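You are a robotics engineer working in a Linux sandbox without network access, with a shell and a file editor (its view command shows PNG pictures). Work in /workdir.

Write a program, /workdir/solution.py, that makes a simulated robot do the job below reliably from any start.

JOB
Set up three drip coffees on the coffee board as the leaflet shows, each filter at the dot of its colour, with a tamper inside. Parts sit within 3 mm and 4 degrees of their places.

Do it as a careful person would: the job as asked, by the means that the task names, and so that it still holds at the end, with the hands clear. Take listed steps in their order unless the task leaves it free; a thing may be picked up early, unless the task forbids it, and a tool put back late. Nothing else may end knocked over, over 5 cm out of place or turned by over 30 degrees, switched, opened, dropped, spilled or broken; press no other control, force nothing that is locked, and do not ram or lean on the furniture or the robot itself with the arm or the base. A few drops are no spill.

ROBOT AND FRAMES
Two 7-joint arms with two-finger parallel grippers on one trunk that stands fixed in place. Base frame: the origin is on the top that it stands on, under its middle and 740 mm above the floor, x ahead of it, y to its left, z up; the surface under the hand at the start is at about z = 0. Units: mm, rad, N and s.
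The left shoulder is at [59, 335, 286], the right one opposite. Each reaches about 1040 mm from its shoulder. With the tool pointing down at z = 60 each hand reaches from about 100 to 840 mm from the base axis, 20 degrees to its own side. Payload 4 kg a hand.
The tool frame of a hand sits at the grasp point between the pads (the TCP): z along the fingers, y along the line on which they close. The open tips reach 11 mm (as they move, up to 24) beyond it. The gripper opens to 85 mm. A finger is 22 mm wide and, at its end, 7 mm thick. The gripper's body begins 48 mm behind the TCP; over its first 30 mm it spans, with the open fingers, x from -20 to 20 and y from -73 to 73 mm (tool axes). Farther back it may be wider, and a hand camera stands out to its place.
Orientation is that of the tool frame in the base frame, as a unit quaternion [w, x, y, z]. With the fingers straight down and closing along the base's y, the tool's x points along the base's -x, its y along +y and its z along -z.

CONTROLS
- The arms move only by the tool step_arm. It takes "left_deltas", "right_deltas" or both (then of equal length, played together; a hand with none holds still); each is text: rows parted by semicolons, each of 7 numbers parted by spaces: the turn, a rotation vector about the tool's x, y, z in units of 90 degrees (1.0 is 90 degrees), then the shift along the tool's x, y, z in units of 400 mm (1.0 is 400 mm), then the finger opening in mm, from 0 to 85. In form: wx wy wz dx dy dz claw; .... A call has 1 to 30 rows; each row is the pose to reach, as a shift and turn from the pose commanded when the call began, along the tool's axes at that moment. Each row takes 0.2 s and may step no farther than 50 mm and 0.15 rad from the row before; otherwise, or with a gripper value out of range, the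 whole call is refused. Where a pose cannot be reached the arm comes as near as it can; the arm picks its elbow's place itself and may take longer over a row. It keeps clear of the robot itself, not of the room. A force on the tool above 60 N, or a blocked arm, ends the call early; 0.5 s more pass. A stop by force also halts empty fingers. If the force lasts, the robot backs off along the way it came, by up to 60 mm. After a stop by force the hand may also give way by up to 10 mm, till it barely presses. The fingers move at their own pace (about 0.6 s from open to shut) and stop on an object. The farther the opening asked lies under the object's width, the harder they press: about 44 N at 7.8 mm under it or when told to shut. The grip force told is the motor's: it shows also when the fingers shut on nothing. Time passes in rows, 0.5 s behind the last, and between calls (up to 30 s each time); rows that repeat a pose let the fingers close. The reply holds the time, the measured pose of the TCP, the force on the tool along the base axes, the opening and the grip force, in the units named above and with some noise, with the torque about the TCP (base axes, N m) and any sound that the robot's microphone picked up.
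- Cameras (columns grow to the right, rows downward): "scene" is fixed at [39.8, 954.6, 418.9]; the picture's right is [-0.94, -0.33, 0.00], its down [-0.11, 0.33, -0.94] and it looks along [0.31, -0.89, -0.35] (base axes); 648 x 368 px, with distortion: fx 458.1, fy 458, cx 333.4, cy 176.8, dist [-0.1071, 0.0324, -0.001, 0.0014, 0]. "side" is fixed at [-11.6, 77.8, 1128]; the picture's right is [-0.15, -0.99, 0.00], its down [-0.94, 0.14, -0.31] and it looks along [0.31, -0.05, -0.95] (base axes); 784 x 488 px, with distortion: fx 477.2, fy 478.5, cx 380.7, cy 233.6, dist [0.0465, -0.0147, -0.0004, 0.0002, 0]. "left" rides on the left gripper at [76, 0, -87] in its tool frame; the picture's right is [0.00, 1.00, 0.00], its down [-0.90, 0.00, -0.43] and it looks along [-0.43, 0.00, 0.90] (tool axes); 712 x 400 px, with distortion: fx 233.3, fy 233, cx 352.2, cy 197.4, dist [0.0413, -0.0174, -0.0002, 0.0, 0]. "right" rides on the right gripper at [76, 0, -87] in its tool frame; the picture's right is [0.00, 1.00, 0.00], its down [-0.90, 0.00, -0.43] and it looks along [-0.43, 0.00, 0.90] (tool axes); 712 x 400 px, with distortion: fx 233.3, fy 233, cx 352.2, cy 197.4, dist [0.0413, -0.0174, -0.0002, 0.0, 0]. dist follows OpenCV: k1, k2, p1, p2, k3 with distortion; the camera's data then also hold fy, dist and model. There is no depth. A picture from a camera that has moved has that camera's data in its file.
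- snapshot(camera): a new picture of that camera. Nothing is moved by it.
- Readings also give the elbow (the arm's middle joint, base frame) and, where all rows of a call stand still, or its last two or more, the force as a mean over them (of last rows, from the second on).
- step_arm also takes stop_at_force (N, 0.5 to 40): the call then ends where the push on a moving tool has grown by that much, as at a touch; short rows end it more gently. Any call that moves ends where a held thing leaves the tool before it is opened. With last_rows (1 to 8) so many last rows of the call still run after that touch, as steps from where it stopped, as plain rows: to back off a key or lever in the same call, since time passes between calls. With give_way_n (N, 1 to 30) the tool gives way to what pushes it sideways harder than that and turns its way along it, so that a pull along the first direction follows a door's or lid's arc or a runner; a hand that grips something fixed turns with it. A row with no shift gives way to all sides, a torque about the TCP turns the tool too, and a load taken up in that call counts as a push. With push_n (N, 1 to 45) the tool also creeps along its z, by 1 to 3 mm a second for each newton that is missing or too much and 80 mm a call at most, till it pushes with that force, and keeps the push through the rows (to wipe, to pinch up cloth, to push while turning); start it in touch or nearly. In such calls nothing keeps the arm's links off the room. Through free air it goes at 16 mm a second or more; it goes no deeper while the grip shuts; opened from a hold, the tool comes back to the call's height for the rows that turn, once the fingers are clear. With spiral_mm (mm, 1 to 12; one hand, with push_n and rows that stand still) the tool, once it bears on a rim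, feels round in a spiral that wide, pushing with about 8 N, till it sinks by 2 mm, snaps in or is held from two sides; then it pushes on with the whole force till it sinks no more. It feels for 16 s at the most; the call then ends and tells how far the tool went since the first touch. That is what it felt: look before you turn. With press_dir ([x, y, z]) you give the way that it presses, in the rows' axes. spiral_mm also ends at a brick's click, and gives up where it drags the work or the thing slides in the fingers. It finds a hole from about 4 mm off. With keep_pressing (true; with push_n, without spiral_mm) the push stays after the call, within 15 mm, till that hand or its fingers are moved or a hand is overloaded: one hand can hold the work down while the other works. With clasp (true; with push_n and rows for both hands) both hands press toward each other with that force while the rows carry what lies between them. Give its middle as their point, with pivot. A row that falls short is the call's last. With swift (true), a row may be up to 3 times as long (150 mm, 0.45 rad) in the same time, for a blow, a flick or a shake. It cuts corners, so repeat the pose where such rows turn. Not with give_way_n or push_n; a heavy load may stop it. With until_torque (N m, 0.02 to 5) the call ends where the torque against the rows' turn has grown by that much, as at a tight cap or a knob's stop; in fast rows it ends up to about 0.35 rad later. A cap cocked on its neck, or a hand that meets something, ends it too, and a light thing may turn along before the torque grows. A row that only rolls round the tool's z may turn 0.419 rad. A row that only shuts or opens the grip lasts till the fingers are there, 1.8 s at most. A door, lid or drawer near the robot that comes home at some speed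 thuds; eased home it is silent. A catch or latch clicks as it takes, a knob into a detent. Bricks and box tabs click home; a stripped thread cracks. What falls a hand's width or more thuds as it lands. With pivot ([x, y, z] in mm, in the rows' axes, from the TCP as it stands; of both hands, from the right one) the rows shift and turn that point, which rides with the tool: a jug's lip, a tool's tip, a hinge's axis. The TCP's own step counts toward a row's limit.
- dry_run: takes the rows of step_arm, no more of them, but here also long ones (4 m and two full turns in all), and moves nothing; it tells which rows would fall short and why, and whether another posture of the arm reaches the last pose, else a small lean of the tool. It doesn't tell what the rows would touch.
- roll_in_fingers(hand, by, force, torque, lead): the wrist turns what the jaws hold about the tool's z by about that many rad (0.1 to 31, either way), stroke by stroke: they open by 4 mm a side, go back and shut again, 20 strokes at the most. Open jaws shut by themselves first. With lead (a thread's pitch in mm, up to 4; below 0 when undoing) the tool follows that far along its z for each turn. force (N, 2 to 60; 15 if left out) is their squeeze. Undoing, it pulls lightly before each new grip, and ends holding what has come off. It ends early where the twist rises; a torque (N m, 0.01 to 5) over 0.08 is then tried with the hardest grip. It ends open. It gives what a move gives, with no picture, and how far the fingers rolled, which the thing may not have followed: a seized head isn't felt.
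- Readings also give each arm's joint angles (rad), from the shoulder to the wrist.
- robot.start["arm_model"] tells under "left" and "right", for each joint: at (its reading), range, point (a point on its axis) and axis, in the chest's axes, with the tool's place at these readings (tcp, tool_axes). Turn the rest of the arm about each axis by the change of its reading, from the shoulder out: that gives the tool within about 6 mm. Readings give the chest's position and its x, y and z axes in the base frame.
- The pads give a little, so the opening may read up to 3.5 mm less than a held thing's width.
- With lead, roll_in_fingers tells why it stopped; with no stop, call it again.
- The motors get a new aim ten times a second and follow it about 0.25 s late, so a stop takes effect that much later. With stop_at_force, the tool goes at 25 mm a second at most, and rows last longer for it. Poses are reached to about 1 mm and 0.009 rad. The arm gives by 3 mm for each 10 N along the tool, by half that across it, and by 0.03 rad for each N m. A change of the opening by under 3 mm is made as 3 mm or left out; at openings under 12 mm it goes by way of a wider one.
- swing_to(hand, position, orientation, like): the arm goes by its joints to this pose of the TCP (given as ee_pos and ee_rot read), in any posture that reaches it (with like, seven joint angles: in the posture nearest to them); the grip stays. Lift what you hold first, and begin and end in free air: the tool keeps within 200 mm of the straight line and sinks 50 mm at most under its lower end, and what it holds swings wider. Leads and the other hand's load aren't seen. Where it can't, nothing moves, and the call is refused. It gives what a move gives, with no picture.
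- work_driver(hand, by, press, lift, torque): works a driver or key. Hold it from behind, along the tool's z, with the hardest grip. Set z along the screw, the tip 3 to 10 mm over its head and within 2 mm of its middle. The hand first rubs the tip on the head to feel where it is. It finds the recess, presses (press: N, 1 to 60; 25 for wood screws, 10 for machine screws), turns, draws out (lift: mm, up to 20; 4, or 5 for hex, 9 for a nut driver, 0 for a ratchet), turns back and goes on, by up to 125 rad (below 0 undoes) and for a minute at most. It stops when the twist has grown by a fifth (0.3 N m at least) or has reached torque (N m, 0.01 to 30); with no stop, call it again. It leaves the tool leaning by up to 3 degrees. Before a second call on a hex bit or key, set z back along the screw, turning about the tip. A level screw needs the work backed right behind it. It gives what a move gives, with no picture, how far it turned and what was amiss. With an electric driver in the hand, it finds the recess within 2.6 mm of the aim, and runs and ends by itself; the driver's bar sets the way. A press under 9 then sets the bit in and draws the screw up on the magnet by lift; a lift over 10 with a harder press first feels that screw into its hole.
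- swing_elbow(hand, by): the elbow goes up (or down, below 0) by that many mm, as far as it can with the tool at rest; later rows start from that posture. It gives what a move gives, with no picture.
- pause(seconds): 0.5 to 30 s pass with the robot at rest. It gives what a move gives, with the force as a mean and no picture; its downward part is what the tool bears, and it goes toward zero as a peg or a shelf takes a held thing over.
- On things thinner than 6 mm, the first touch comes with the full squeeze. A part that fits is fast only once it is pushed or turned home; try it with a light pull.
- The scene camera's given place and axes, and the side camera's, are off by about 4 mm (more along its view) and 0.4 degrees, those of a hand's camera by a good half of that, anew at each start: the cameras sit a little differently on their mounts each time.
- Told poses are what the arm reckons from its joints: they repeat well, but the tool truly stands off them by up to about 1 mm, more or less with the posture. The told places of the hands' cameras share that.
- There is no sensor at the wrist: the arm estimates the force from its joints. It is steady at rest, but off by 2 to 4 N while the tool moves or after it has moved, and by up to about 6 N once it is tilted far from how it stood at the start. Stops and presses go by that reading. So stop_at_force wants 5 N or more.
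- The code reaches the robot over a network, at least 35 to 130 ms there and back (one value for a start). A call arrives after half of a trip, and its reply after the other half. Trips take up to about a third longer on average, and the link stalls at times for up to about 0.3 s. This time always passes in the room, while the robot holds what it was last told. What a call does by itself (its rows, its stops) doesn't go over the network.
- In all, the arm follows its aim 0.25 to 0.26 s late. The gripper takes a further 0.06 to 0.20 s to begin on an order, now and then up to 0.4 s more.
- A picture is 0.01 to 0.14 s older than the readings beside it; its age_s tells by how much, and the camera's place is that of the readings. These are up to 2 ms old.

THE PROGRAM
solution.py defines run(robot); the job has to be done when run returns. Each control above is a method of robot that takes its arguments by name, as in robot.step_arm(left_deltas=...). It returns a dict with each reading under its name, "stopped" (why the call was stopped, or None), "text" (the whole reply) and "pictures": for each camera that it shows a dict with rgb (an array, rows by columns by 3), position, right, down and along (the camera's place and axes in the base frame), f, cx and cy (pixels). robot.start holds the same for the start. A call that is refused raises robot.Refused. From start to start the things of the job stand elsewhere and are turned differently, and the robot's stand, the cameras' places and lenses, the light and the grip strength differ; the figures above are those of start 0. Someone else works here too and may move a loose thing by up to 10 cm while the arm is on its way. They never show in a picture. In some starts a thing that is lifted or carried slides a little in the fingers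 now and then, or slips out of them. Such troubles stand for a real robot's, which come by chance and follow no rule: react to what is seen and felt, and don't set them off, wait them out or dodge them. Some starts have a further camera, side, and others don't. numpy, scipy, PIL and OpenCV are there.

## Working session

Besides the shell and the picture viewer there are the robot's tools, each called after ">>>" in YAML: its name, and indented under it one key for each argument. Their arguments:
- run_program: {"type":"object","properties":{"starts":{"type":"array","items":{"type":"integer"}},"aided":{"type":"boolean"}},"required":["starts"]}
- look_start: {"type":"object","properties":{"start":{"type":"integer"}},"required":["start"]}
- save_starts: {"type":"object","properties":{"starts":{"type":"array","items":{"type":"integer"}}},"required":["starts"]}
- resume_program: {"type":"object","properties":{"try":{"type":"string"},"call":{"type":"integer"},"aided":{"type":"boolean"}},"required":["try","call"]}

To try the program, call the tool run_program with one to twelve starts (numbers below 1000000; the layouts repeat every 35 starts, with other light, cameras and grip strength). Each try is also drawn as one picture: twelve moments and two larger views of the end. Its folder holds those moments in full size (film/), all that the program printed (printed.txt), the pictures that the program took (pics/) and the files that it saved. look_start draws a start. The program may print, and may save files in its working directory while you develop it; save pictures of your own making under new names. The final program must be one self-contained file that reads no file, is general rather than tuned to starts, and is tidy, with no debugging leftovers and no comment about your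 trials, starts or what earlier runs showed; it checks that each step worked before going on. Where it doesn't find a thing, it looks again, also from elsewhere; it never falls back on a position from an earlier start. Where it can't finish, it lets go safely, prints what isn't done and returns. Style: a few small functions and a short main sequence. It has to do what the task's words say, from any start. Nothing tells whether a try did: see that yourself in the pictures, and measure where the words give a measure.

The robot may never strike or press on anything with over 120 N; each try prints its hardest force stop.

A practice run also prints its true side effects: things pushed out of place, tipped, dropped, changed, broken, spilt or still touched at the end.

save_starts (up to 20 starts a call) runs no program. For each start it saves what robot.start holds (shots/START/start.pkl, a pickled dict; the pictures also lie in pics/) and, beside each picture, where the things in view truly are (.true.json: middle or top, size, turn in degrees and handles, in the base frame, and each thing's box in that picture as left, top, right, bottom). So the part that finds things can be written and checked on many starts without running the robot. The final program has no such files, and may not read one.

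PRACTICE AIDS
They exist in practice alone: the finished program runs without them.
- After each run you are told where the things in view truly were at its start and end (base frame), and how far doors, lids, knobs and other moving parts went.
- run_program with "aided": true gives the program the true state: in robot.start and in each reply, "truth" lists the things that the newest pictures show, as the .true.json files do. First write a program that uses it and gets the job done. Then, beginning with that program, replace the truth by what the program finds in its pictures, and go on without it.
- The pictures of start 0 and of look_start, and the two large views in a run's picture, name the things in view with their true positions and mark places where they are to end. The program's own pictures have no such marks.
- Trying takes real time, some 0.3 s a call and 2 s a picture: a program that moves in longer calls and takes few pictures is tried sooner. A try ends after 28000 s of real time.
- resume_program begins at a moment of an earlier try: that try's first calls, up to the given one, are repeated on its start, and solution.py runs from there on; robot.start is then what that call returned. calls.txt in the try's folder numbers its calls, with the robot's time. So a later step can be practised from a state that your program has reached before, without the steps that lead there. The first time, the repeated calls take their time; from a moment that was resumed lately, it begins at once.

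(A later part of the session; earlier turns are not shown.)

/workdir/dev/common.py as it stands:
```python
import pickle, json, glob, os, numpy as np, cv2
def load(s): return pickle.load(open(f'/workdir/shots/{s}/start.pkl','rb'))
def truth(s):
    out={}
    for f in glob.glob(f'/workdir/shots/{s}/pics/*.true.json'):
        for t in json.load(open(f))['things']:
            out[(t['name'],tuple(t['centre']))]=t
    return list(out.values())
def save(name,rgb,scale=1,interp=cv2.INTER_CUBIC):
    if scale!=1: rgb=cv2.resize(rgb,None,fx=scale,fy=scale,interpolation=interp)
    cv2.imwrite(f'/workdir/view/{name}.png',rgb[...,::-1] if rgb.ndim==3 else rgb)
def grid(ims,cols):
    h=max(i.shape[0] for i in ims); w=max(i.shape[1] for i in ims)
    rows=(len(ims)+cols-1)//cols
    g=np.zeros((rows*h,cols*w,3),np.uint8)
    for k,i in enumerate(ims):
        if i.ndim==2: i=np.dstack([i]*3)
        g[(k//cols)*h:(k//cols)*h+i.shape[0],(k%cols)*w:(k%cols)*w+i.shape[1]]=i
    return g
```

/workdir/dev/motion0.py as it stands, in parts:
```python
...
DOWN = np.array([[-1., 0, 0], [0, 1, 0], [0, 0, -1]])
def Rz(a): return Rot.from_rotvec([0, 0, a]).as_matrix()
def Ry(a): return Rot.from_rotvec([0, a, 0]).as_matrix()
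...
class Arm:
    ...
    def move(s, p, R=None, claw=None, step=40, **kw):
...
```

View /workdir/view/a.png

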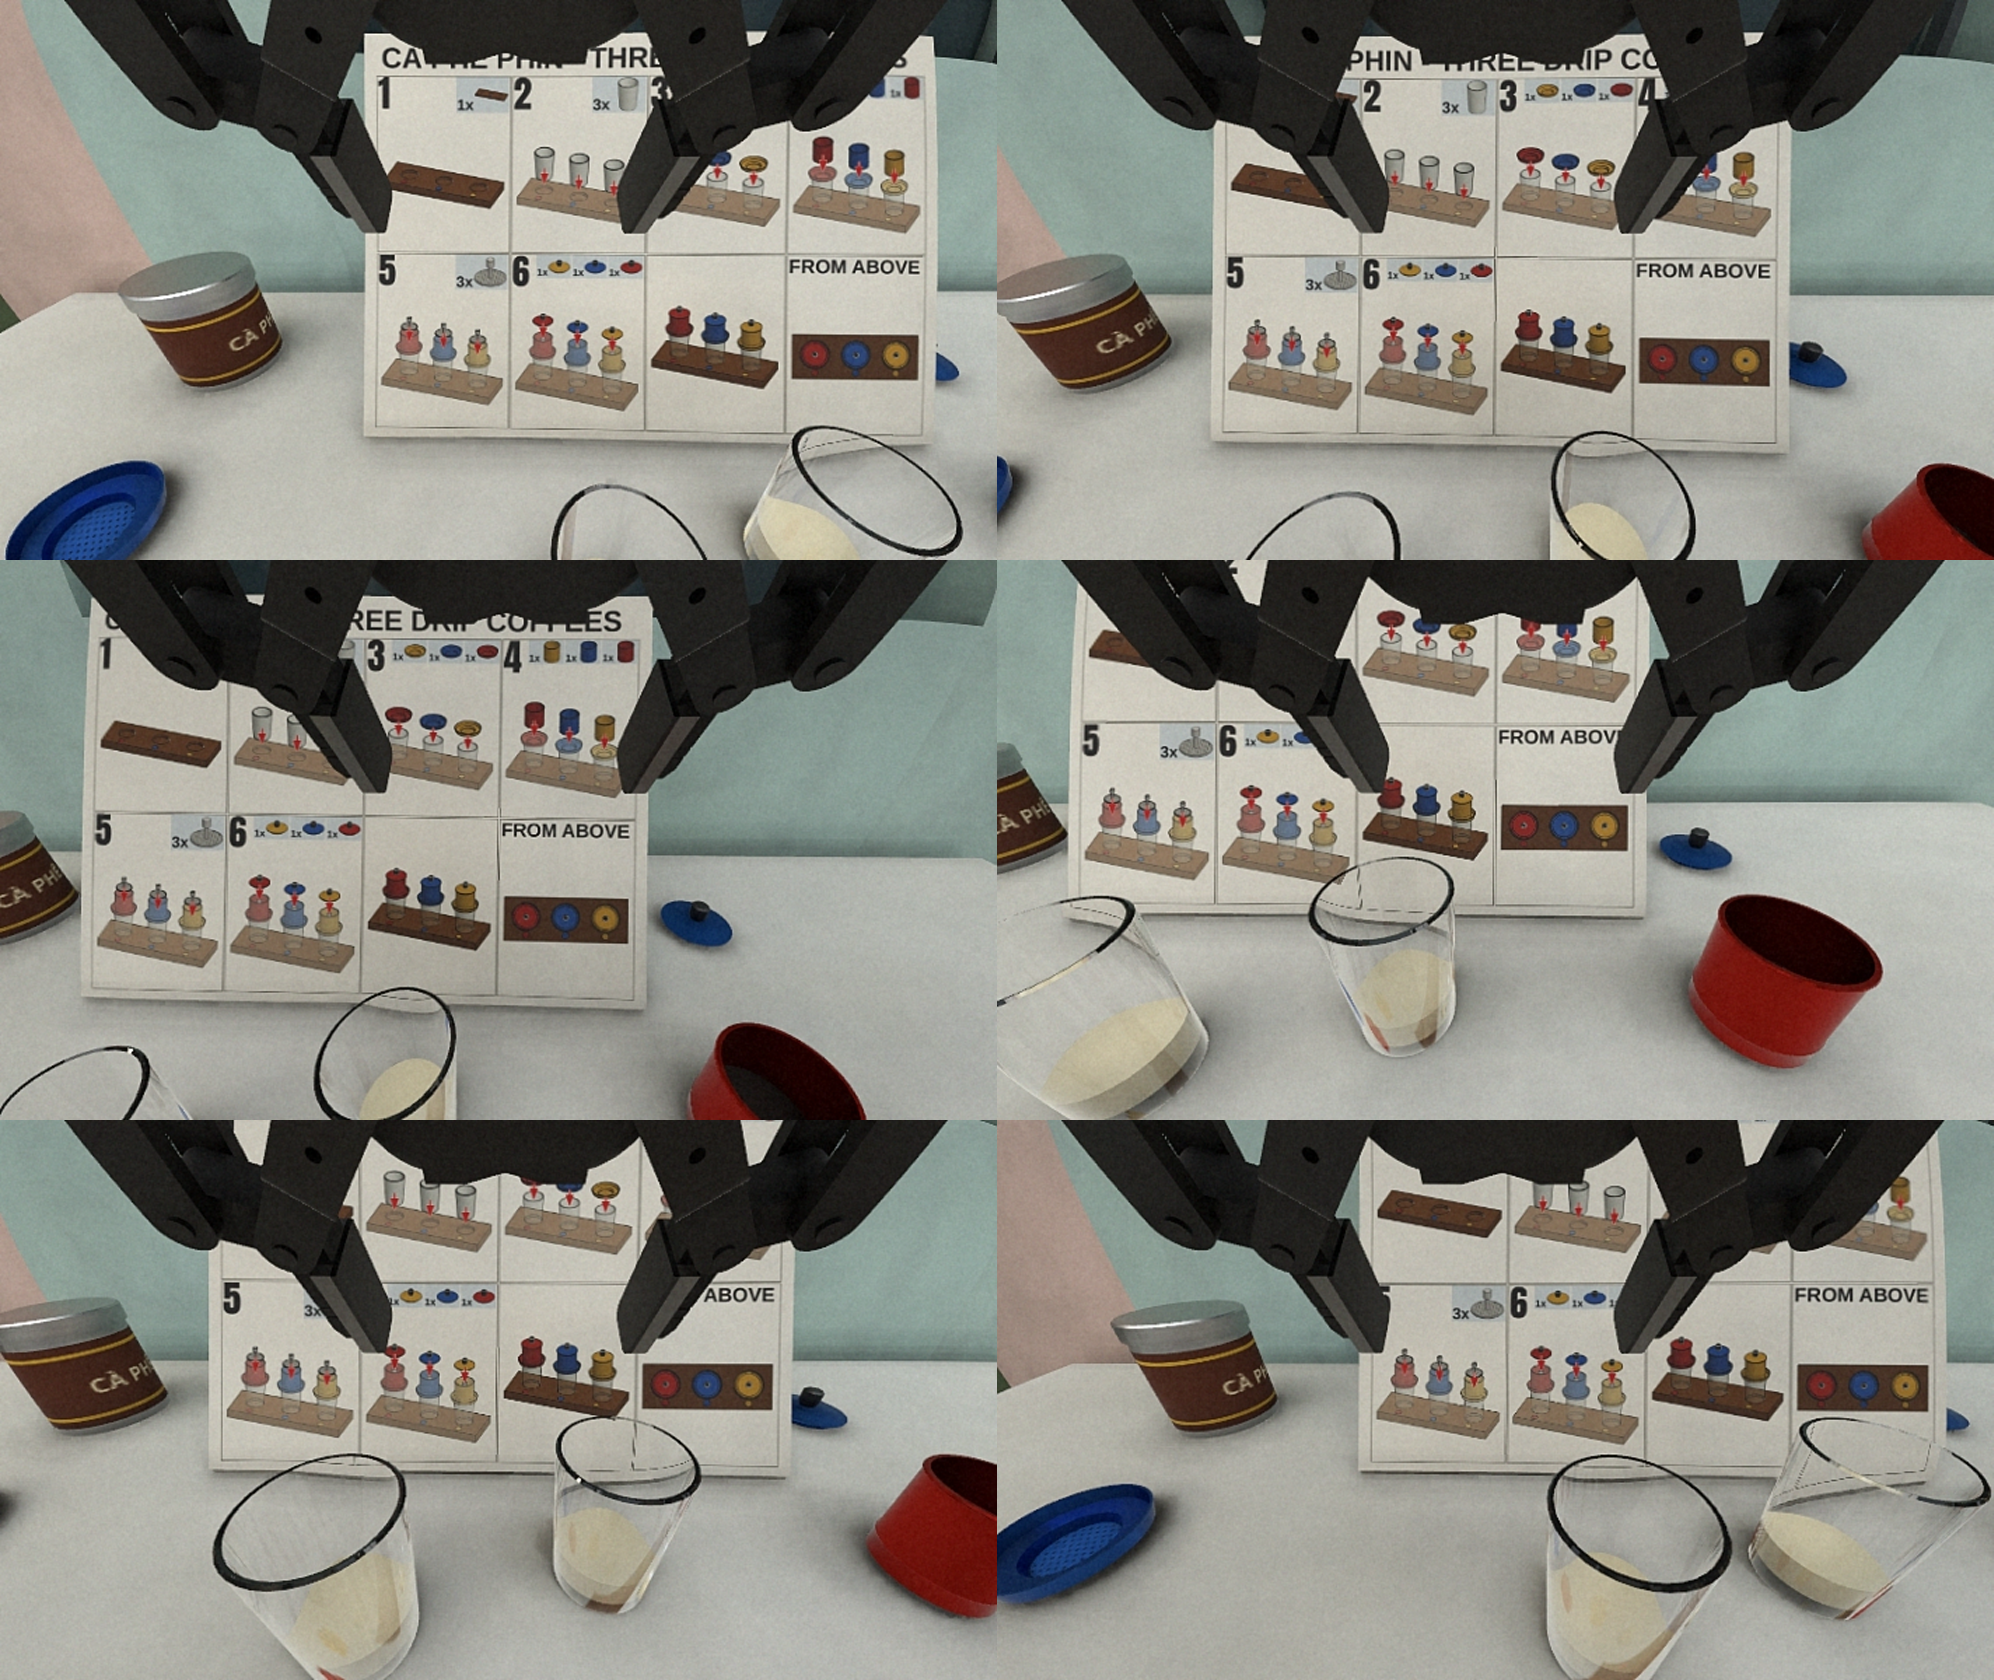

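View /workdir/view/b.png

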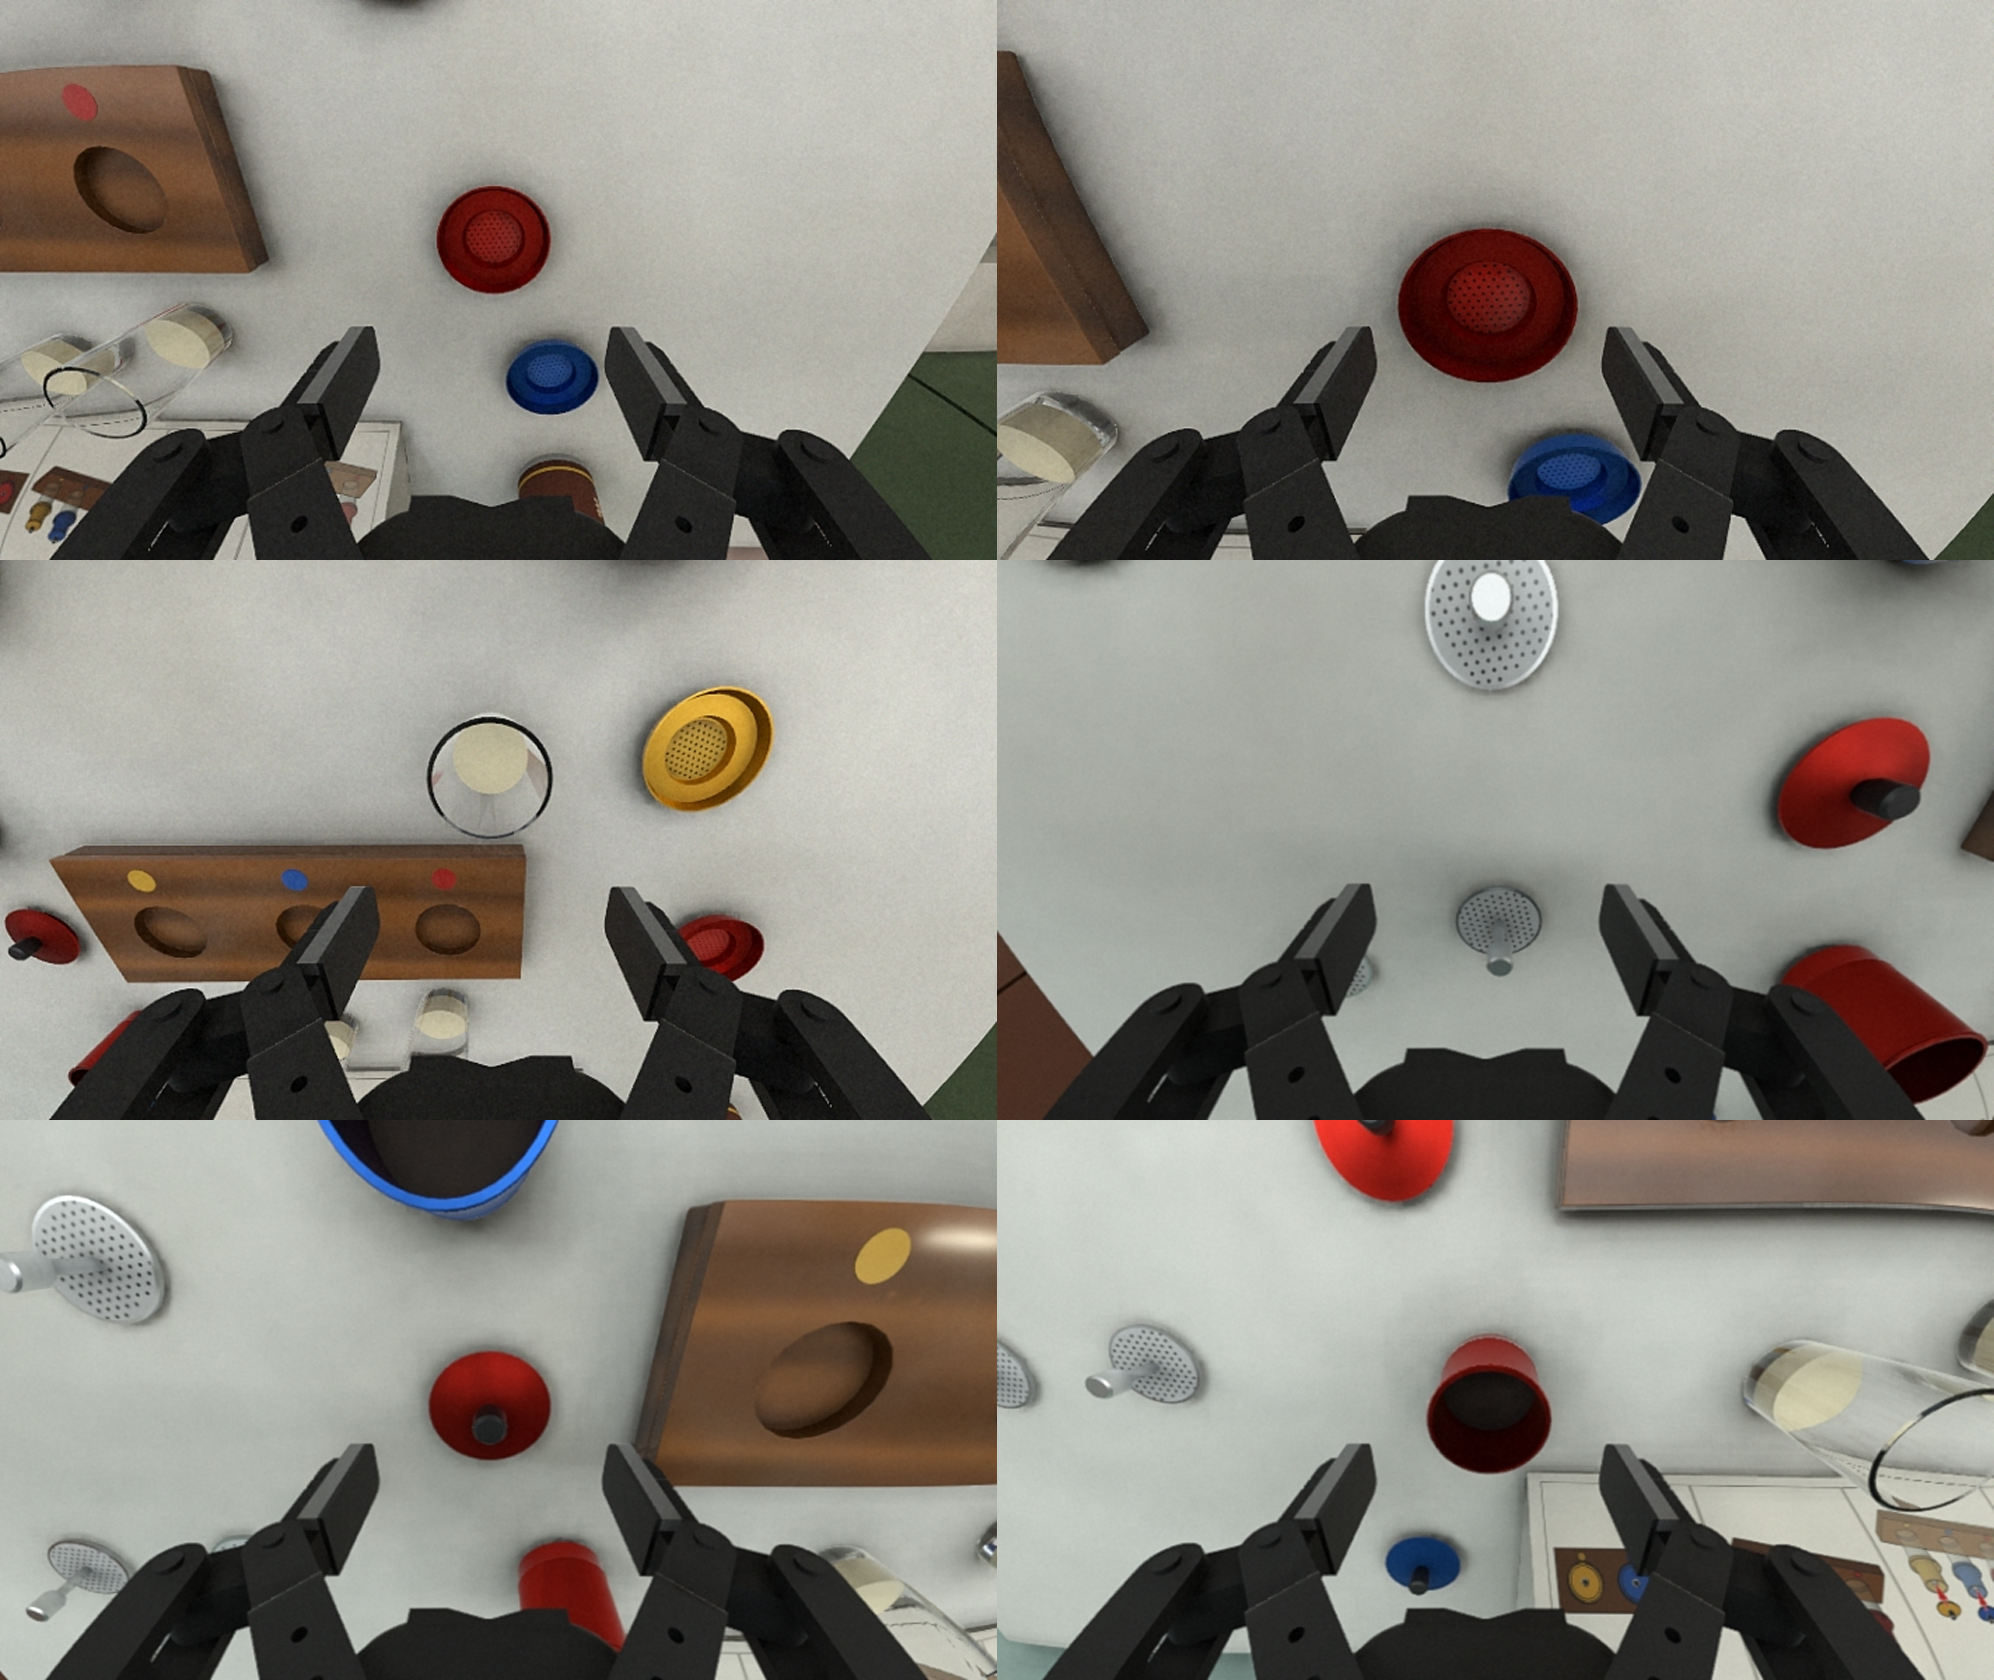

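```bash
cd /workdir; cat dev/motion0.py > solution.py; cat >> solution.py <<'EOF'

def find(robot, arm, name, near):
    r = robot.snapshot(camera=arm.hand)
    c = [t['centre'] for t in r['truth'] if t['name'] == name]
    return np.array(min(c, key=lambda p: np.hypot(p[0] - near[0], p[1] - near[1])))

def run(robot):
    L, R = Arm(robot, 'left'), Arm(robot, 'right')
    view = Rz(np.pi / 2) @ Ry(-1.124) @ DOWN
    def cam_at(c): R.move(np.array(c) - view @ [76, 0, -87], view)
    R.move([400, -300, 330], Rz(np.pi / 2) @ DOWN)
    cam_at([380, -200, 330])
    L.move([380, 130, 250], DOWN)
    for yaw in (0, 90, 180):
        L.move([380, 130, 250], Rz(np.radians(yaw)) @ DOWN)
        robot.snapshot(camera='right')
    L.move([380, 130, 250], Rz(np.radians(90)) @ DOWN)
    cam_at([380, -130, 250])
    for w in (85, 78, 70, 58, 40, 25, 12, 0):
        L.move([380, 130, 250], Rz(np.radians(90)) @ DOWN, claw=w)
        L.move([380, 130, 250], Rz(np.radians(90)) @ DOWN, claw=w)
        robot.snapshot(camera='right')
    L.move([380, 130, 250], DOWN, claw=85)
    for k in range(3): L.move([380, 130, 250], DOWN)
    for name, near, z, op in [('small coffee glass', (459, 195), 80, 85), ('red drip plate', (378, 434), 17, 85), ('red filter cup', (486, -100), 60, 85),
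                          ('red filter lid', (365, -145), 41, 40), ('coffee tamper', (300, -306), 46, 40)]:
        R.move([350, -560, 330], view)
        L.move([near[0], near[1], 200], DOWN, claw=op)
        L.move([near[0], near[1], z + 50], DOWN)
        c = find(robot, L, name, near)
        L.move([c[0], c[1], z + 40], DOWN)
        L.move([c[0], c[1], z], DOWN, step=15)
        L.move([c[0], c[1], z], DOWN, claw=0)
        print(name, L.r['left_grip_force'])
        robot.snapshot(camera='left')
        L.move([c[0], c[1], 250], DOWN)
        L.move([380, 60, 250], Rz(-0.5) @ DOWN)
        robot.snapshot(camera='left')
        zc = 250 - z + {'small coffee glass': 30, 'red drip plate': 5, 'red filter cup': 10}.get(name, 5)
        cam_at([380, -130, zc]); robot.snapshot(camera='right')
        cam_at([380, -100, zc - 40]); robot.snapshot(camera='right')
        R.move([350, -560, 330], view)
        L.move([c[0], c[1], 250], DOWN)
        L.move([c[0], c[1], z + 10], DOWN)
        L.move([c[0], c[1], z - 5], DOWN, stop_at_force=5)
        L.move(L.p, DOWN, claw=op)
        L.move([c[0], c[1], 200], DOWN)
EOF
```

```text
(no output)
```

>>> run_program:
  starts: [0]
  aided: true

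```text
start 0: the program ran to its end; ended at 185 s after 144 calls; force stops 0; side effects: none; picture: runs/005_start0/film.png
truly, at the start (base frame, mm): small coffee glass middle [206.0, 243.0, 41.0], turned -156.0 degrees; red drip plate middle [378.0, 434.0, 8.0], turned 30.0 degrees; red filter cup middle [486.0, -100.0, 30.0], turned 115.0 degrees; coffee tamper middle [300.0, -306.0, 18.0], turned 35.0 degrees; red filter lid middle [365.0, -145.0, 14.0], turned -10.0 degrees; small coffee glass middle [459.0, 195.0, 41.0], turned 144.0 degrees; blue drip plate middle [501.0, 484.0, 8.0], turned -78.0 degrees; blue filter cup middle [255.0, -156.0, 30.0], turned 155.0 degrees; coffee tamper middle [396.0, -307.0, 18.0], turned -157.0 degrees; blue filter lid middle [647.0, -153.0, 14.0], turned -169.0 degrees; small coffee glass middle [488.0, 80.0, 41.0], turned -146.0 degrees; gold drip plate middle [207.0, 380.0, 8.0], turned 68.0 degrees; gold filter cup middle [95.0, -70.0, 30.0], turned 4.0 degrees; coffee tamper middle [482.0, -403.0, 18.0], turned -96.0 degrees; gold filter lid middle [253.0, -453.0, 14.0], turned 7.0 degrees; leaflet middle [656.0, 134.0, 133.0], turned -91.0 degrees
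truly, at the end (base frame, mm): small coffee glass middle [206.0, 243.0, 41.0], turned -156.0 degrees; red drip plate middle [378.0, 435.0, 8.0], turned 30.0 degrees; red filter cup middle [394.0, -97.0, 30.0], turned 124.0 degrees; coffee tamper middle [300.0, -305.0, 18.0], turned 35.0 degrees; red filter lid middle [366.0, -155.0, 14.0], turned 8.0 degrees; small coffee glass middle [459.0, 195.0, 41.0], turned 144.0 degrees; blue drip plate middle [501.0, 484.0, 8.0], turned -78.0 degrees; blue filter cup middle [255.0, -156.0, 30.0], turned 155.0 degrees; coffee tamper middle [396.0, -307.0, 18.0], turned -157.0 degrees; blue filter lid middle [647.0, -153.0, 14.0], turned -169.0 degrees; small coffee glass middle [488.0, 80.0, 41.0], turned -146.0 degrees; gold drip plate middle [207.0, 380.0, 8.0], turned 68.0 degrees; gold filter cup middle [95.0, -70.0, 30.0], turned 4.0 degrees; coffee tamper middle [482.0, -403.0, 18.0], turned -96.0 degrees; gold filter lid middle [253.0, -453.0, 14.0], turned 7.0 degrees; coffee board middle [338.0, 100.0, 12.0], turned -90.0 degrees
8 -560.   330.2] err [-0.2  0.   0.2] rot err [-0.002 -0.004 -0.004] w 85.3 F [1.0, 3.2, -1.5] None [] t 154.2
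left move [ 300 -306  200] -> [ 300.3 -306.2  198.6] err [ 0.3 -0.2 -1.4] rot err [-0.008  0.     0.   ] w 40.5 F [0.0, 0.9, 0.4] None [] t 155.8
left move [ 300 -306   96] -> [ 299.9 -305.9   96. ] err [-0.1  0.1  0. ] rot err [ 0.002 -0.006  0.   ] w 40.5 F [-0.1, 0.2, -0.5] None [] t 157.1
left move [ 300. -306.   86.] -> [ 299.6 -306.2   86.6] err [-0.4 -0.2  0.6] rot err [0.006 0.004 0.   ] w 40.5 F [0.1, 1.0, -0.1] None [] t 158.0
left move [ 300. -306.   46.] -> [ 300.5 -306.3   44.5] err [ 0.5 -0.3 -1.5] rot err [-0.008 -0.002  0.   ] w 40.5 F [-0.7, 0.9, 0.7] None [] t 160.0
left move [ 300. -306.   46.] -> [ 299.2 -305.6   46. ] err [-0.8  0.4  0. ] rot err [0.004 0.004 0.   ] w 12.9 F [1.0, 0.8, -0.9] None [] t 161.3
coffee tamper 44.3
left move [ 300. -306.  250.] -> [ 300.2 -305.8  250.4] err [0.2 0.2 0.4] rot err [-0.004  0.     0.002] w 12.9 F [0.8, 1.6, -0.7] None [] t 163.2
left move [380  60 250] -> [379.3  60.2 248.6] err [-0.7  0.2 -1.4] rot err [-0.002 -0.001  0.001] w 12.9 F [0.0, -1.2, 0.7] None [] t 166.4
right move [380.  -18.7 239.9] -> [380.4 -19.  238. ] err [ 0.4 -0.3 -1.9] rot err [-0.006  0.004  0.004] w 85.3 F [1.2, 2.8, -1.1] None [] t 169.9
right move [380.   11.3 199.9] -> [380.8  11.7 200.7] err [0.8 0.4 0.8] rot err [ 0.009 -0.002  0.001] w 85.3 F [0.6, 1.6, -1.5] None [] t 171.7
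right move [ 350 -560  330] -> [ 349.9 -560.3  329.8] err [-0.1 -0.3 -0.2] rot err [ 0.001  0.004 -0.001] w 85.3 F [1.3, 2.0, -2.5] None [] t 175.4
left move [ 300. -306.  250.] -> [ 299.9 -306.3  251.3] err [-0.1 -0.3  1.3] rot err [ 0.006  0.    -0.006] w 12.9 F [-1.4, 2.1, 0.9] None [] t 178.6
left move [ 300. -306.   56.] -> [ 301.  -306.5   57.5] err [ 1.  -0.5  1.5] rot err [ 0.004 -0.002  0.006] w 12.9 F [0.0, 1.3, 1.0] None [] t 180.3
left move [ 300. -306.   41.] -> [ 299.8 -305.3   45.3] err [-0.2  0.7  4.3] rot err [0.    0.    0.006] w 12.9 F [0.5, 0.9, 0.6] stopped in row 1 (left hand): the force on the tool changed by as much as was asked; the commanded pose now lies on the row's line, as far along as the tool got [] t 181.8
left move [ 299.8 -305.3   45.3] -> [ 299.8 -305.4   45.3] err [ 0.  -0.1  0. ] rot err [ 0.     0.    -0.004] w 40.5 F [0.0, 0.2, 0.7] None [] t 183.1
left move [ 300. -306.  200.] -> [ 301.5 -307.   199.3] err [ 1.5 -1.  -0.7] rot err [-0.002  0.002 -0.004] w 40.5 F [-1.7, 1.2, 0.1] None [] t 185.2
```

```bash
cd /workdir/runs/005_start0; ls pics | grep png | tr '\n' ' '; sed -n 1,32p printed.txt | cut -c1-150; grep -B1 -A1 -E "^(small|red|coffee)" printed.txt | cut -c1-150; grep stopped printed.txt | cut -c1-150
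cd /workdir/dev; python3 -c "
from common import *
fs=sorted(glob.glob('/workdir/runs/005_start0/pics/*_right.png'))[1:]
rd=lambda f: cv2.imread(f)[::-1,::-1,::-1]
ims=[cv2.resize(rd(f)[20:330,230:490],None,fx=2,fy=2,interpolation=cv2.INTER_CUBIC) for f in fs[:3]]
save('a',grid(ims,3))
"
```

```text
000_left.png 000_right.png 000_scene.png 000_side.png 006_right.png 009_right.png 011_right.png 017_right.png 021_right.png 024_right.png 027_right.png 031_right.png 034_right.png 038_right.png 041_right.png 051_left.png 055_left.png 059_left.png 062_right.png 064_right.png 076_left.png 081_left.png 085_left.png 087_right.png 089_right.png 102_left.png 106_left.png 110_left.png 112_right.png 114_right.png 127_left.png 132_left.png 135_left.png 138_right.png 140_right.png 152_left.png 156_left.png 160_left.png 162_right.png 164_right.png right move [ 400 -300  330] -> [ 405.6 -276.6  321.6] err [ 5.6 23.4 -8.4] rot err [-0.001 -0.004  0.255] w 85.3 F [0.8, -0.1, -0.7] None [] t 2.9
right move [380.  -88.7 360.9] -> [378.7 -87.8 361.4] err [-1.3  0.9  0.5] rot err [0.002 0.003 0.002] w 85.3 F [1.8, 0.8, -1.2] None [] t 5.3
left move [380 130 250] -> [379.4 130.  249.9] err [-0.6  0.  -0.1] rot err [ 0.    -0.002 -0.002] w 85.3 F [0.1, 1.7, 0.2] None [] t 6.9
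left move [380 130 250] -> [379.9 130.3 249.7] err [-0.1  0.3 -0.3] rot err [ 0.002  0.    -0.002] w 85.3 F [0.3, 1.9, 0.1] None [] t 7.7
left move [380 130 250] -> [380.3 129.4 251.1] err [ 0.3 -0.6  1.1] rot err [ 0.001 -0.001 -0.   ] w 85.3 F [-1.4, 1.6, -0.9] None [] t 10.8
left move [380 130 250] -> [380.3 129.9 248.9] err [ 0.3 -0.1 -1.1] rot err [ 0.002 -0.01   0.006] w 85.3 F [-0.7, 1.4, 1.0] None [] t 13.9
left move [380 130 250] -> [380.2 130.2 250.1] err [0.2 0.2 0.1] rot err [ 0.004 -0.001  0.001] w 85.3 F [0.0, 0.8, -0.6] None [] t 17.0
right move [380.  -18.7 280.9] -> [379.6 -18.6 280. ] err [-0.4  0.1 -0.9] rot err [-0.003  0.001 -0.003] w 85.3 F [2.3, 0.2, -0.3] None [] t 18.4
left move [380 130 250] -> [380.1 130.3 250.2] err [0.1 0.3 0.2] rot err [ 0.004 -0.001 -0.003] w 85.3 F [0.0, 0.8, -0.6] None [] t 19.2
left move [380 130 250] -> [379.2 130.1 250.2] err [-0.8  0.1  0.2] rot err [-0.004  0.001 -0.001] w 85.3 F [1.0, 0.5, -0.2] None [] t 20.0
left move [380 130 250] -> [380.7 129.4 249.9] err [ 0.7 -0.6 -0.1] rot err [-0.006  0.003 -0.001] w 78.5 F [-0.4, 0.1, 0.7] None [] t 21.4
left move [380 130 250] -> [380.  130.5 250.3] err [0.  0.5 0.3] rot err [ 0.004 -0.001 -0.001] w 78.5 F [-0.8, 0.7, 0.2] None [] t 22.2
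left move [380 130 250] -> [380.  130.6 250.3] err [0.  0.6 0.3] rot err [ 0.004 -0.001 -0.001] w 70.4 F [-0.6, 0.8, 0.3] None [] t 23.6
left move [380 130 250] -> [379.5 129.4 249.6] err [-0.5 -0.6 -0.4] rot err [-0.003  0.003  0.003] w 70.4 F [-0.6, 1.5, 0.0] None [] t 24.5
left move [380 130 250] -> [380.2 129.6 249.5] err [ 0.2 -0.4 -0.5] rot err [ 0.004 -0.001  0.003] w 58.5 F [-1.1, 0.8, 0.4] None [] t 25.9
left move [380 130 250] -> [380.5 129.8 250.6] err [ 0.5 -0.2  0.6] rot err [-0.004  0.001  0.003] w 58.5 F [-1.3, 0.2, -0.4] None [] t 26.7
left move [380 130 250] -> [379.5 130.4 250.1] err [-0.5  0.4  0.1] rot err [ 0.004 -0.001 -0.006] w 40.5 F [-0.3, 0.6, 1.7] None [] t 28.1
left move [380 130 250] -> [379.9 129.8 250.3] err [-0.1 -0.2  0.3] rot err [-0.003  0.003  0.003] w 40.5 F [-0.3, 1.0, 0.6] None [] t 28.9
left move [380 130 250] -> [380.1 129.9 249.3] err [ 0.1 -0.1 -0.7] rot err [ 0.004 -0.001  0.003] w 25.2 F [0.5, 0.4, 0.7] None [] t 30.3
left move [380 130 250] -> [380.4 130.1 250.3] err [0.4 0.1 0.3] rot err [-0.006  0.003 -0.006] w 25.2 F [-0.3, 0.5, 0.4] None [] t 31.1
left move [380 130 250] -> [379.5 130.  249.6] err [-0.5  0.  -0.4] rot err [ 0.004 -0.001  0.003] w 12.2 F [0.0, 1.6, 0.6] None [] t 32.5
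left move [380 130 250] -> [380.8 130.6 250.5] err [0.8 0.6 0.5] rot err [-0.004  0.001  0.001] w 12.2 F [0.1, 0.7, 0.7] None [] t 33.5
left move [380 130 250] -> [379.1 129.8 250.2] err [-0.9 -0.2  0.2] rot err [ 0.004 -0.001  0.001] w 0.0 F [-1.7, 1.2, 1.8] None [] t 35.0
left move [380 130 250] -> [380.8 130.1 249.3] err [ 0.8  0.1 -0.7] rot err [-0.006  0.003 -0.007] w 0.0 F [0.4, 0.0, -0.5] None [] t 35.8
left move [380 130 250] -> [379.3 130.3 250.1] err [-0.7  0.3  0.1] rot err [-0.006 -0.002  0.006] w 85.3 F [-0.5, 0.9, 0.7] None [] t 38.9
left move [380 130 250] -> [379.8 129.1 250.3] err [-0.2 -0.9  0.3] rot err [-0.006 -0.002  0.004] w 85.3 F [0.4, 0.7, 0.3] None [] t 39.7
left move [380 130 250] -> [380.2 130.6 250.2] err [0.2 0.6 0.2] rot err [ 0.006  0.004 -0.006] w 85.3 F [-1.1, 0.8, 0.0] None [] t 40.5
left move [380 130 250] -> [379.8 129.8 249.7] err [-0.2 -0.2 -0.3] rot err [ 0.002 -0.004  0.004] w 85.3 F [-1.1, 1.4, 0.3] None [] t 41.3
right move [ 350 -560  330] -> [ 368.1 -214.4  298. ] err [ 18.1 345.6 -32. ] rot err [0.003 0.004 0.002] w 85.3 F [0.4, 1.2, -1.1] None [] t 43.1
left move [459 195 200] -> [459.  195.2 199.9] err [ 0.   0.2 -0.1] rot err [ 0.002  0.    -0.006] w 85.3 F [0.1, 0.6, -0.1] None [] t 44.5
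left move [459 195 130] -> [458.3 195.3 129.6] err [-0.7  0.3 -0.4] rot err [0.    0.004 0.004] w 85.3 F [1.3, 1.4, 0.1] None [] t 45.6
left move [459. 195. 120.] -> [459.1 194.8 120. ] err [ 0.1 -0.2  0. ] rot err [-0.004 -0.006  0.002] w 85.3 F [0.9, 0.7, 0.9] None [] t 46.8
left move [459. 195.  80.] -> [459.6 195.2  80.5] err [0.6 0.2 0.5] rot err [ 0.     0.002 -0.006] w 56.8 F [-0.5, 1.8, 0.9] None [] t 49.4
small coffee glass 43.6
left move [459. 195. 250.] -> [459.1 195.9 250.8] err [0.1 0.9 0.8] rot err [ 0.    -0.002 -0.004] w 56.8 F [-0.4, 0.6, -1.9] None [] t 51.2
--
left move [378. 434.  17.] -> [378.5 434.2  17.5] err [0.5 0.2 0.5] rot err [0.    0.004 0.   ] w 77.5 F [-0.4, 0.3, 0.0] None [] t 72.6
red drip plate 43.5
left move [378. 434. 250.] -> [377.3 433.7 249.5] err [-0.7 -0.3 -0.5] rot err [-0.002  0.     0.   ] w 77.5 F [-0.4, 1.6, -0.5] None [] t 74.6
--
left move [ 486. -100.   60.] -> [486.1 -99.7  60.2] err [0.1 0.3 0.2] rot err [-0.006  0.     0.004] w 56.1 F [-0.5, 1.2, 0.5] None [] t 101.8
red filter cup 43.4
left move [ 486. -100.  250.] -> [487.3 -99.2 249.1] err [ 1.3  0.8 -0.9] rot err [ 0.004  0.004 -0.002] w 56.1 F [0.4, 1.1, 0.2] None [] t 104.2
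--
left move [ 361. -154.   41.] -> [ 360.8 -153.9   41.5] err [-0.2  0.1  0.5] rot err [ 0.004 -0.002  0.006] w 15.0 F [-2.0, 0.9, 6.1] None [] t 132.7
red filter lid 43.7
left move [ 361. -154.  250.] -> [ 362.2 -152.9  247.6] err [ 1.2  1.1 -2.4] rot err [-0.004  0.004  0.   ] w 15.0 F [-1.6, 1.7, -0.1] None [] t 134.8
--
left move [ 300. -306.   46.] -> [ 299.2 -305.6   46. ] err [-0.8  0.4  0. ] rot err [0.004 0.004 0.   ] w 12.9 F [1.0, 0.8, -0.9] None [] t 161.3
coffee tamper 44.3
left move [ 300. -306.  250.] -> [ 300.2 -305.8  250.4] err [0.2 0.2 0.4] rot err [-0.004  0.     0.002] w 12.9 F [0.8, 1.6, -0.7] None [] t 163.2
left move [459. 195.  75.] -> [460.1 195.2  80.3] err [1.1 0.2 5.3] rot err [ 0.    -0.002 -0.006] w 56.8 F [-0.8, 0.9, 0.4] stopped in row 1 (left ha
left move [378. 434.  12.] -> [377.8 435.   17.6] err [-0.2  1.   5.6] rot err [-0.002  0.004 -0.002] w 77.5 F [-0.2, 1.3, 0.8] stopped in row 1 (left
left move [ 486. -100.   70.] -> [ 485.7 -107.6   90.9] err [-0.3 -7.6 20.9] rot err [ 0.018  0.122 -0.012] w 55.8 F [0.0, 1.9, -0.1] stopped in row 5
left move [ 486. -100.   55.] -> [ 487.1 -107.6   90.7] err [ 1.1 -7.6 35.7] rot err [ 0.022  0.112 -0.014] w 55.8 F [0.6, 2.4, -0.3] stopped in row 1
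left move [ 361. -154.   36.] -> [ 361.2 -154.7   41.3] err [ 0.2 -0.7  5.3] rot err [ 0.    -0.006  0.   ] w 15.0 F [-0.4, 0.5, 0.1] stopped in row 1
left move [ 300. -306.   41.] -> [ 299.8 -305.3   45.3] err [-0.2  0.7  4.3] rot err [0.    0.    0.006] w 12.9 F [0.5, 0.9, 0.6] stopped in row 1 (le
```

View /workdir/view/a.png

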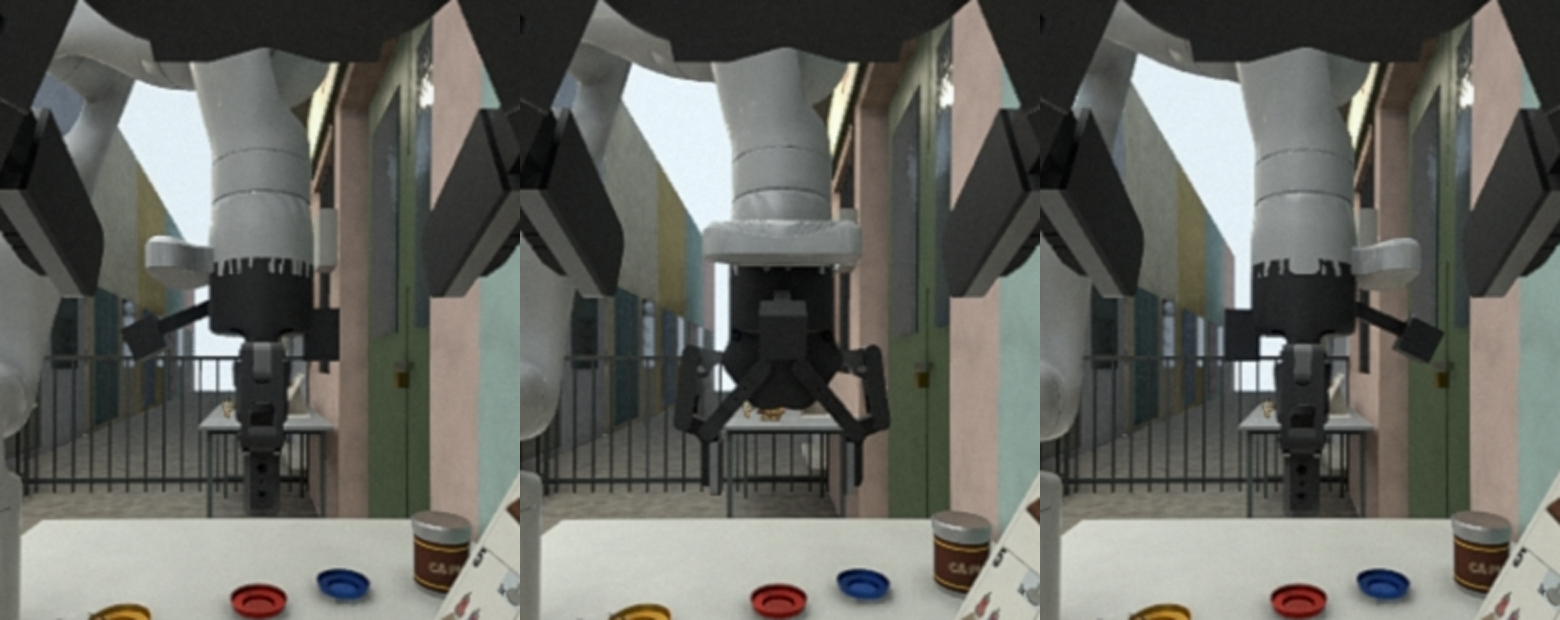

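```bash
cd /workdir/runs/005_start0; grep -n -A14 "^red filter cup" printed.txt | cut -c1-330; grep "right move" printed.txt | cut -c1-110
cd /workdir/dev; python3 -c "
from common import *
rd=lambda n: cv2.imread(f'/workdir/runs/005_start0/pics/{n}_right.png')[::-1,::-1,::-1]
ims=[cv2.resize(rd(n)[y-60:y+60,300:420],None,fx=3.2,fy=3.2,interpolation=cv2.INTER_CUBIC) for n,y in [('062',185),('087',200),('112',185),('138',200),('162',190),('064',140),('089',140),('114',130),('140',140),('164',130)]]
save('a',grid(ims,5))
"
```

```text
69:red filter cup 43.4
70-left move [ 486. -100.  250.] -> [487.3 -99.2 249.1] err [ 1.3  0.8 -0.9] rot err [ 0.004  0.004 -0.002] w 56.1 F [0.4, 1.1, 0.2] None [] t 104.2
71-left move [380  60 250] -> [380.4  59.4 249.9] err [ 0.4 -0.6 -0.1] rot err [-0.004  0.001  0.003] w 56.1 F [-1.0, 1.3, 0.1] None [] t 106.6
72-right move [380.  -18.7 230.9] -> [379.7 -18.6 229.8] err [-0.3  0.1 -1.1] rot err [-0.001  0.009  0.004] w 85.3 F [2.2, 1.7, 0.2] None [] t 108.3
73-right move [380.   11.3 190.9] -> [380.7  11.1 191.7] err [ 0.7 -0.2  0.8] rot err [ 0.003 -0.004 -0.   ] w 85.3 F [2.4, 1.4, 1.0] None [] t 109.4
74-right move [ 350 -560  330] -> [379.9  -8.4 194.4] err [  29.9  551.6 -135.6] rot err [0.008 0.001 0.01 ] w 85.3 F [1.2, 2.3, 1.0] None [] t 111.1
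75-left move [ 486. -100.  250.] -> [ 486.1 -100.6  252.2] err [ 0.1 -0.6  2.2] rot err [0.    0.002 0.002] w 55.8 F [2.2, 0.8, 1.9] None [] t 112.7
76-left move [ 486. -100.   70.] -> [ 485.7 -107.6   90.9] err [-0.3 -7.6 20.9] rot err [ 0.018  0.122 -0.012] w 55.8 F [0.0, 1.9, -0.1] stopped in row 5 (right hand): the arm was blocked (hand on the other arm); the commanded pose is now the measured one [] t 114.7
77-left move [ 486. -100.   55.] -> [ 487.1 -107.6   90.7] err [ 1.1 -7.6 35.7] rot err [ 0.022  0.112 -0.014] w 55.8 F [0.6, 2.4, -0.3] stopped in row 1 (left hand): the force on the tool changed by as much as was asked (hand on the other arm); the commanded pose now lies on the row's line, as far along as the tool got [] t 115
78-left move [ 487.1 -107.6   90.7] -> [ 491.1 -105.9   94.6] err [4.  1.7 3.9] rot err [ 0.004  0.03  -0.008] w 85.3 F [6.3, -0.9, 3.8] None [] t 117.1
79-left move [ 486. -100.  200.] -> [ 478.4 -101.6  196. ] err [-7.6 -1.6 -4. ] rot err [-0.006 -0.028  0.008] w 85.3 F [-0.9, 1.4, 0.0] None [] t 118.3
80-right move [ 350 -560  330] -> [ 335.9 -558.9  325.6] err [-14.1   1.1  -4.4] rot err [0.006 0.1   0.038] w 85.3 F [0.3, 1.4, -0.2] None [] t 125.8
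81-left move [ 365 -145  200] -> [ 365.8 -145.1  199.7] err [ 0.8 -0.1 -0.3] rot err [0.    0.002 0.002] w 40.5 F [0.5, 0.1, 0.0] None [] t 128.0
82-left move [ 365 -145   91] -> [ 364.6 -144.5   89.9] err [-0.4  0.5 -1.1] rot err [-0.002  0.002  0.002] w 40.5 F [0.4, 0.3, 0.3] None [] t 129.2
83-left move [ 361. -154.   81.] -> [ 361.8 -153.8   82. ] err [0.8 0.2 1. ] rot err [0.    0.002 0.   ] w 40.5 F [-0.3, 1.8, 0.0] None [] t 130.2
right move [ 400 -300  330] -> [ 405.6 -276.6  321.6] err [ 5.6 23.4 -8.4] rot err [-0.001 -0.004  0.255] w 85
right move [380.  -88.7 360.9] -> [378.7 -87.8 361.4] err [-1.3  0.9  0.5] rot err [0.002 0.003 0.002] w 85.3 
right move [380.  -18.7 280.9] -> [379.6 -18.6 280. ] err [-0.4  0.1 -0.9] rot err [-0.003  0.001 -0.003] w 85
right move [ 350 -560  330] -> [ 368.1 -214.4  298. ] err [ 18.1 345.6 -32. ] rot err [0.003 0.004 0.002] w 85
right move [380.  -18.7 230.9] -> [380.2 -18.3 231. ] err [0.2 0.4 0.1] rot err [0.001 0.006 0.001] w 85.3 F [
right move [380.   11.3 190.9] -> [379.6  11.1 191.9] err [-0.4 -0.2  1. ] rot err [-0.002 -0.007 -0.004] w 85
right move [ 350 -560  330] -> [378.2  -4.  195.5] err [  28.2  556.  -134.5] rot err [ 0.009 -0.006  0.001] w
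right move [ 350 -560  330] -> [375.9 -16.3 199.2] err [  25.9  543.7 -130.8] rot err [ 0.014 -0.006  0.004] w
right move [380.  -18.7 268.9] -> [380.  -18.1 269.3] err [0.  0.6 0.4] rot err [-0.002  0.001 -0.   ] w 85.3 
right move [380.   11.3 228.9] -> [379.3  11.4 228.4] err [-0.7  0.1 -0.5] rot err [-0.003 -0.     0.   ] w 85
right move [ 350 -560  330] -> [ 368.4 -189.4  264.9] err [ 18.4 370.6 -65.1] rot err [0.004 0.004 0.004] w 85
right move [ 350 -560  330] -> [ 366.8 -199.2  267.8] err [ 16.8 360.8 -62.2] rot err [0.005 0.005 0.005] w 85
right move [380.  -18.7 230.9] -> [379.7 -18.6 229.8] err [-0.3  0.1 -1.1] rot err [-0.001  0.009  0.004] w 85
right move [380.   11.3 190.9] -> [380.7  11.1 191.7] err [ 0.7 -0.2  0.8] rot err [ 0.003 -0.004 -0.   ] w 85
right move [ 350 -560  330] -> [379.9  -8.4 194.4] err [  29.9  551.6 -135.6] rot err [0.008 0.001 0.01 ] w 85
right move [ 350 -560  330] -> [ 335.9 -558.9  325.6] err [-14.1   1.1  -4.4] rot err [0.006 0.1   0.038] w 85
right move [380.  -18.7 244.9] -> [376.3 -18.6 243. ] err [-3.7  0.1 -1.9] rot err [-0.008  0.001  0.   ] w 85
right move [380.   11.3 204.9] -> [381.6  10.5 204.9] err [ 1.6 -0.8 -0. ] rot err [-0.    -0.001  0.002] w 85
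right move [ 350 -560  330] -> [ 347.7 -559.3  332.7] err [-2.3  0.7  2.7] rot err [ 0.009  0.007 -0.004] w 85
right move [ 350 -560  330] -> [ 349.8 -560.   330.2] err [-0.2  0.   0.2] rot err [-0.002 -0.004 -0.004] w 85
right move [380.  -18.7 239.9] -> [380.4 -19.  238. ] err [ 0.4 -0.3 -1.9] rot err [-0.006  0.004  0.004] w 85
right move [380.   11.3 199.9] -> [380.8  11.7 200.7] err [0.8 0.4 0.8] rot err [ 0.009 -0.002  0.001] w 85.3 
right move [ 350 -560  330] -> [ 349.9 -560.3  329.8] err [-0.1 -0.3 -0.2] rot err [ 0.001  0.004 -0.001] w 85
```

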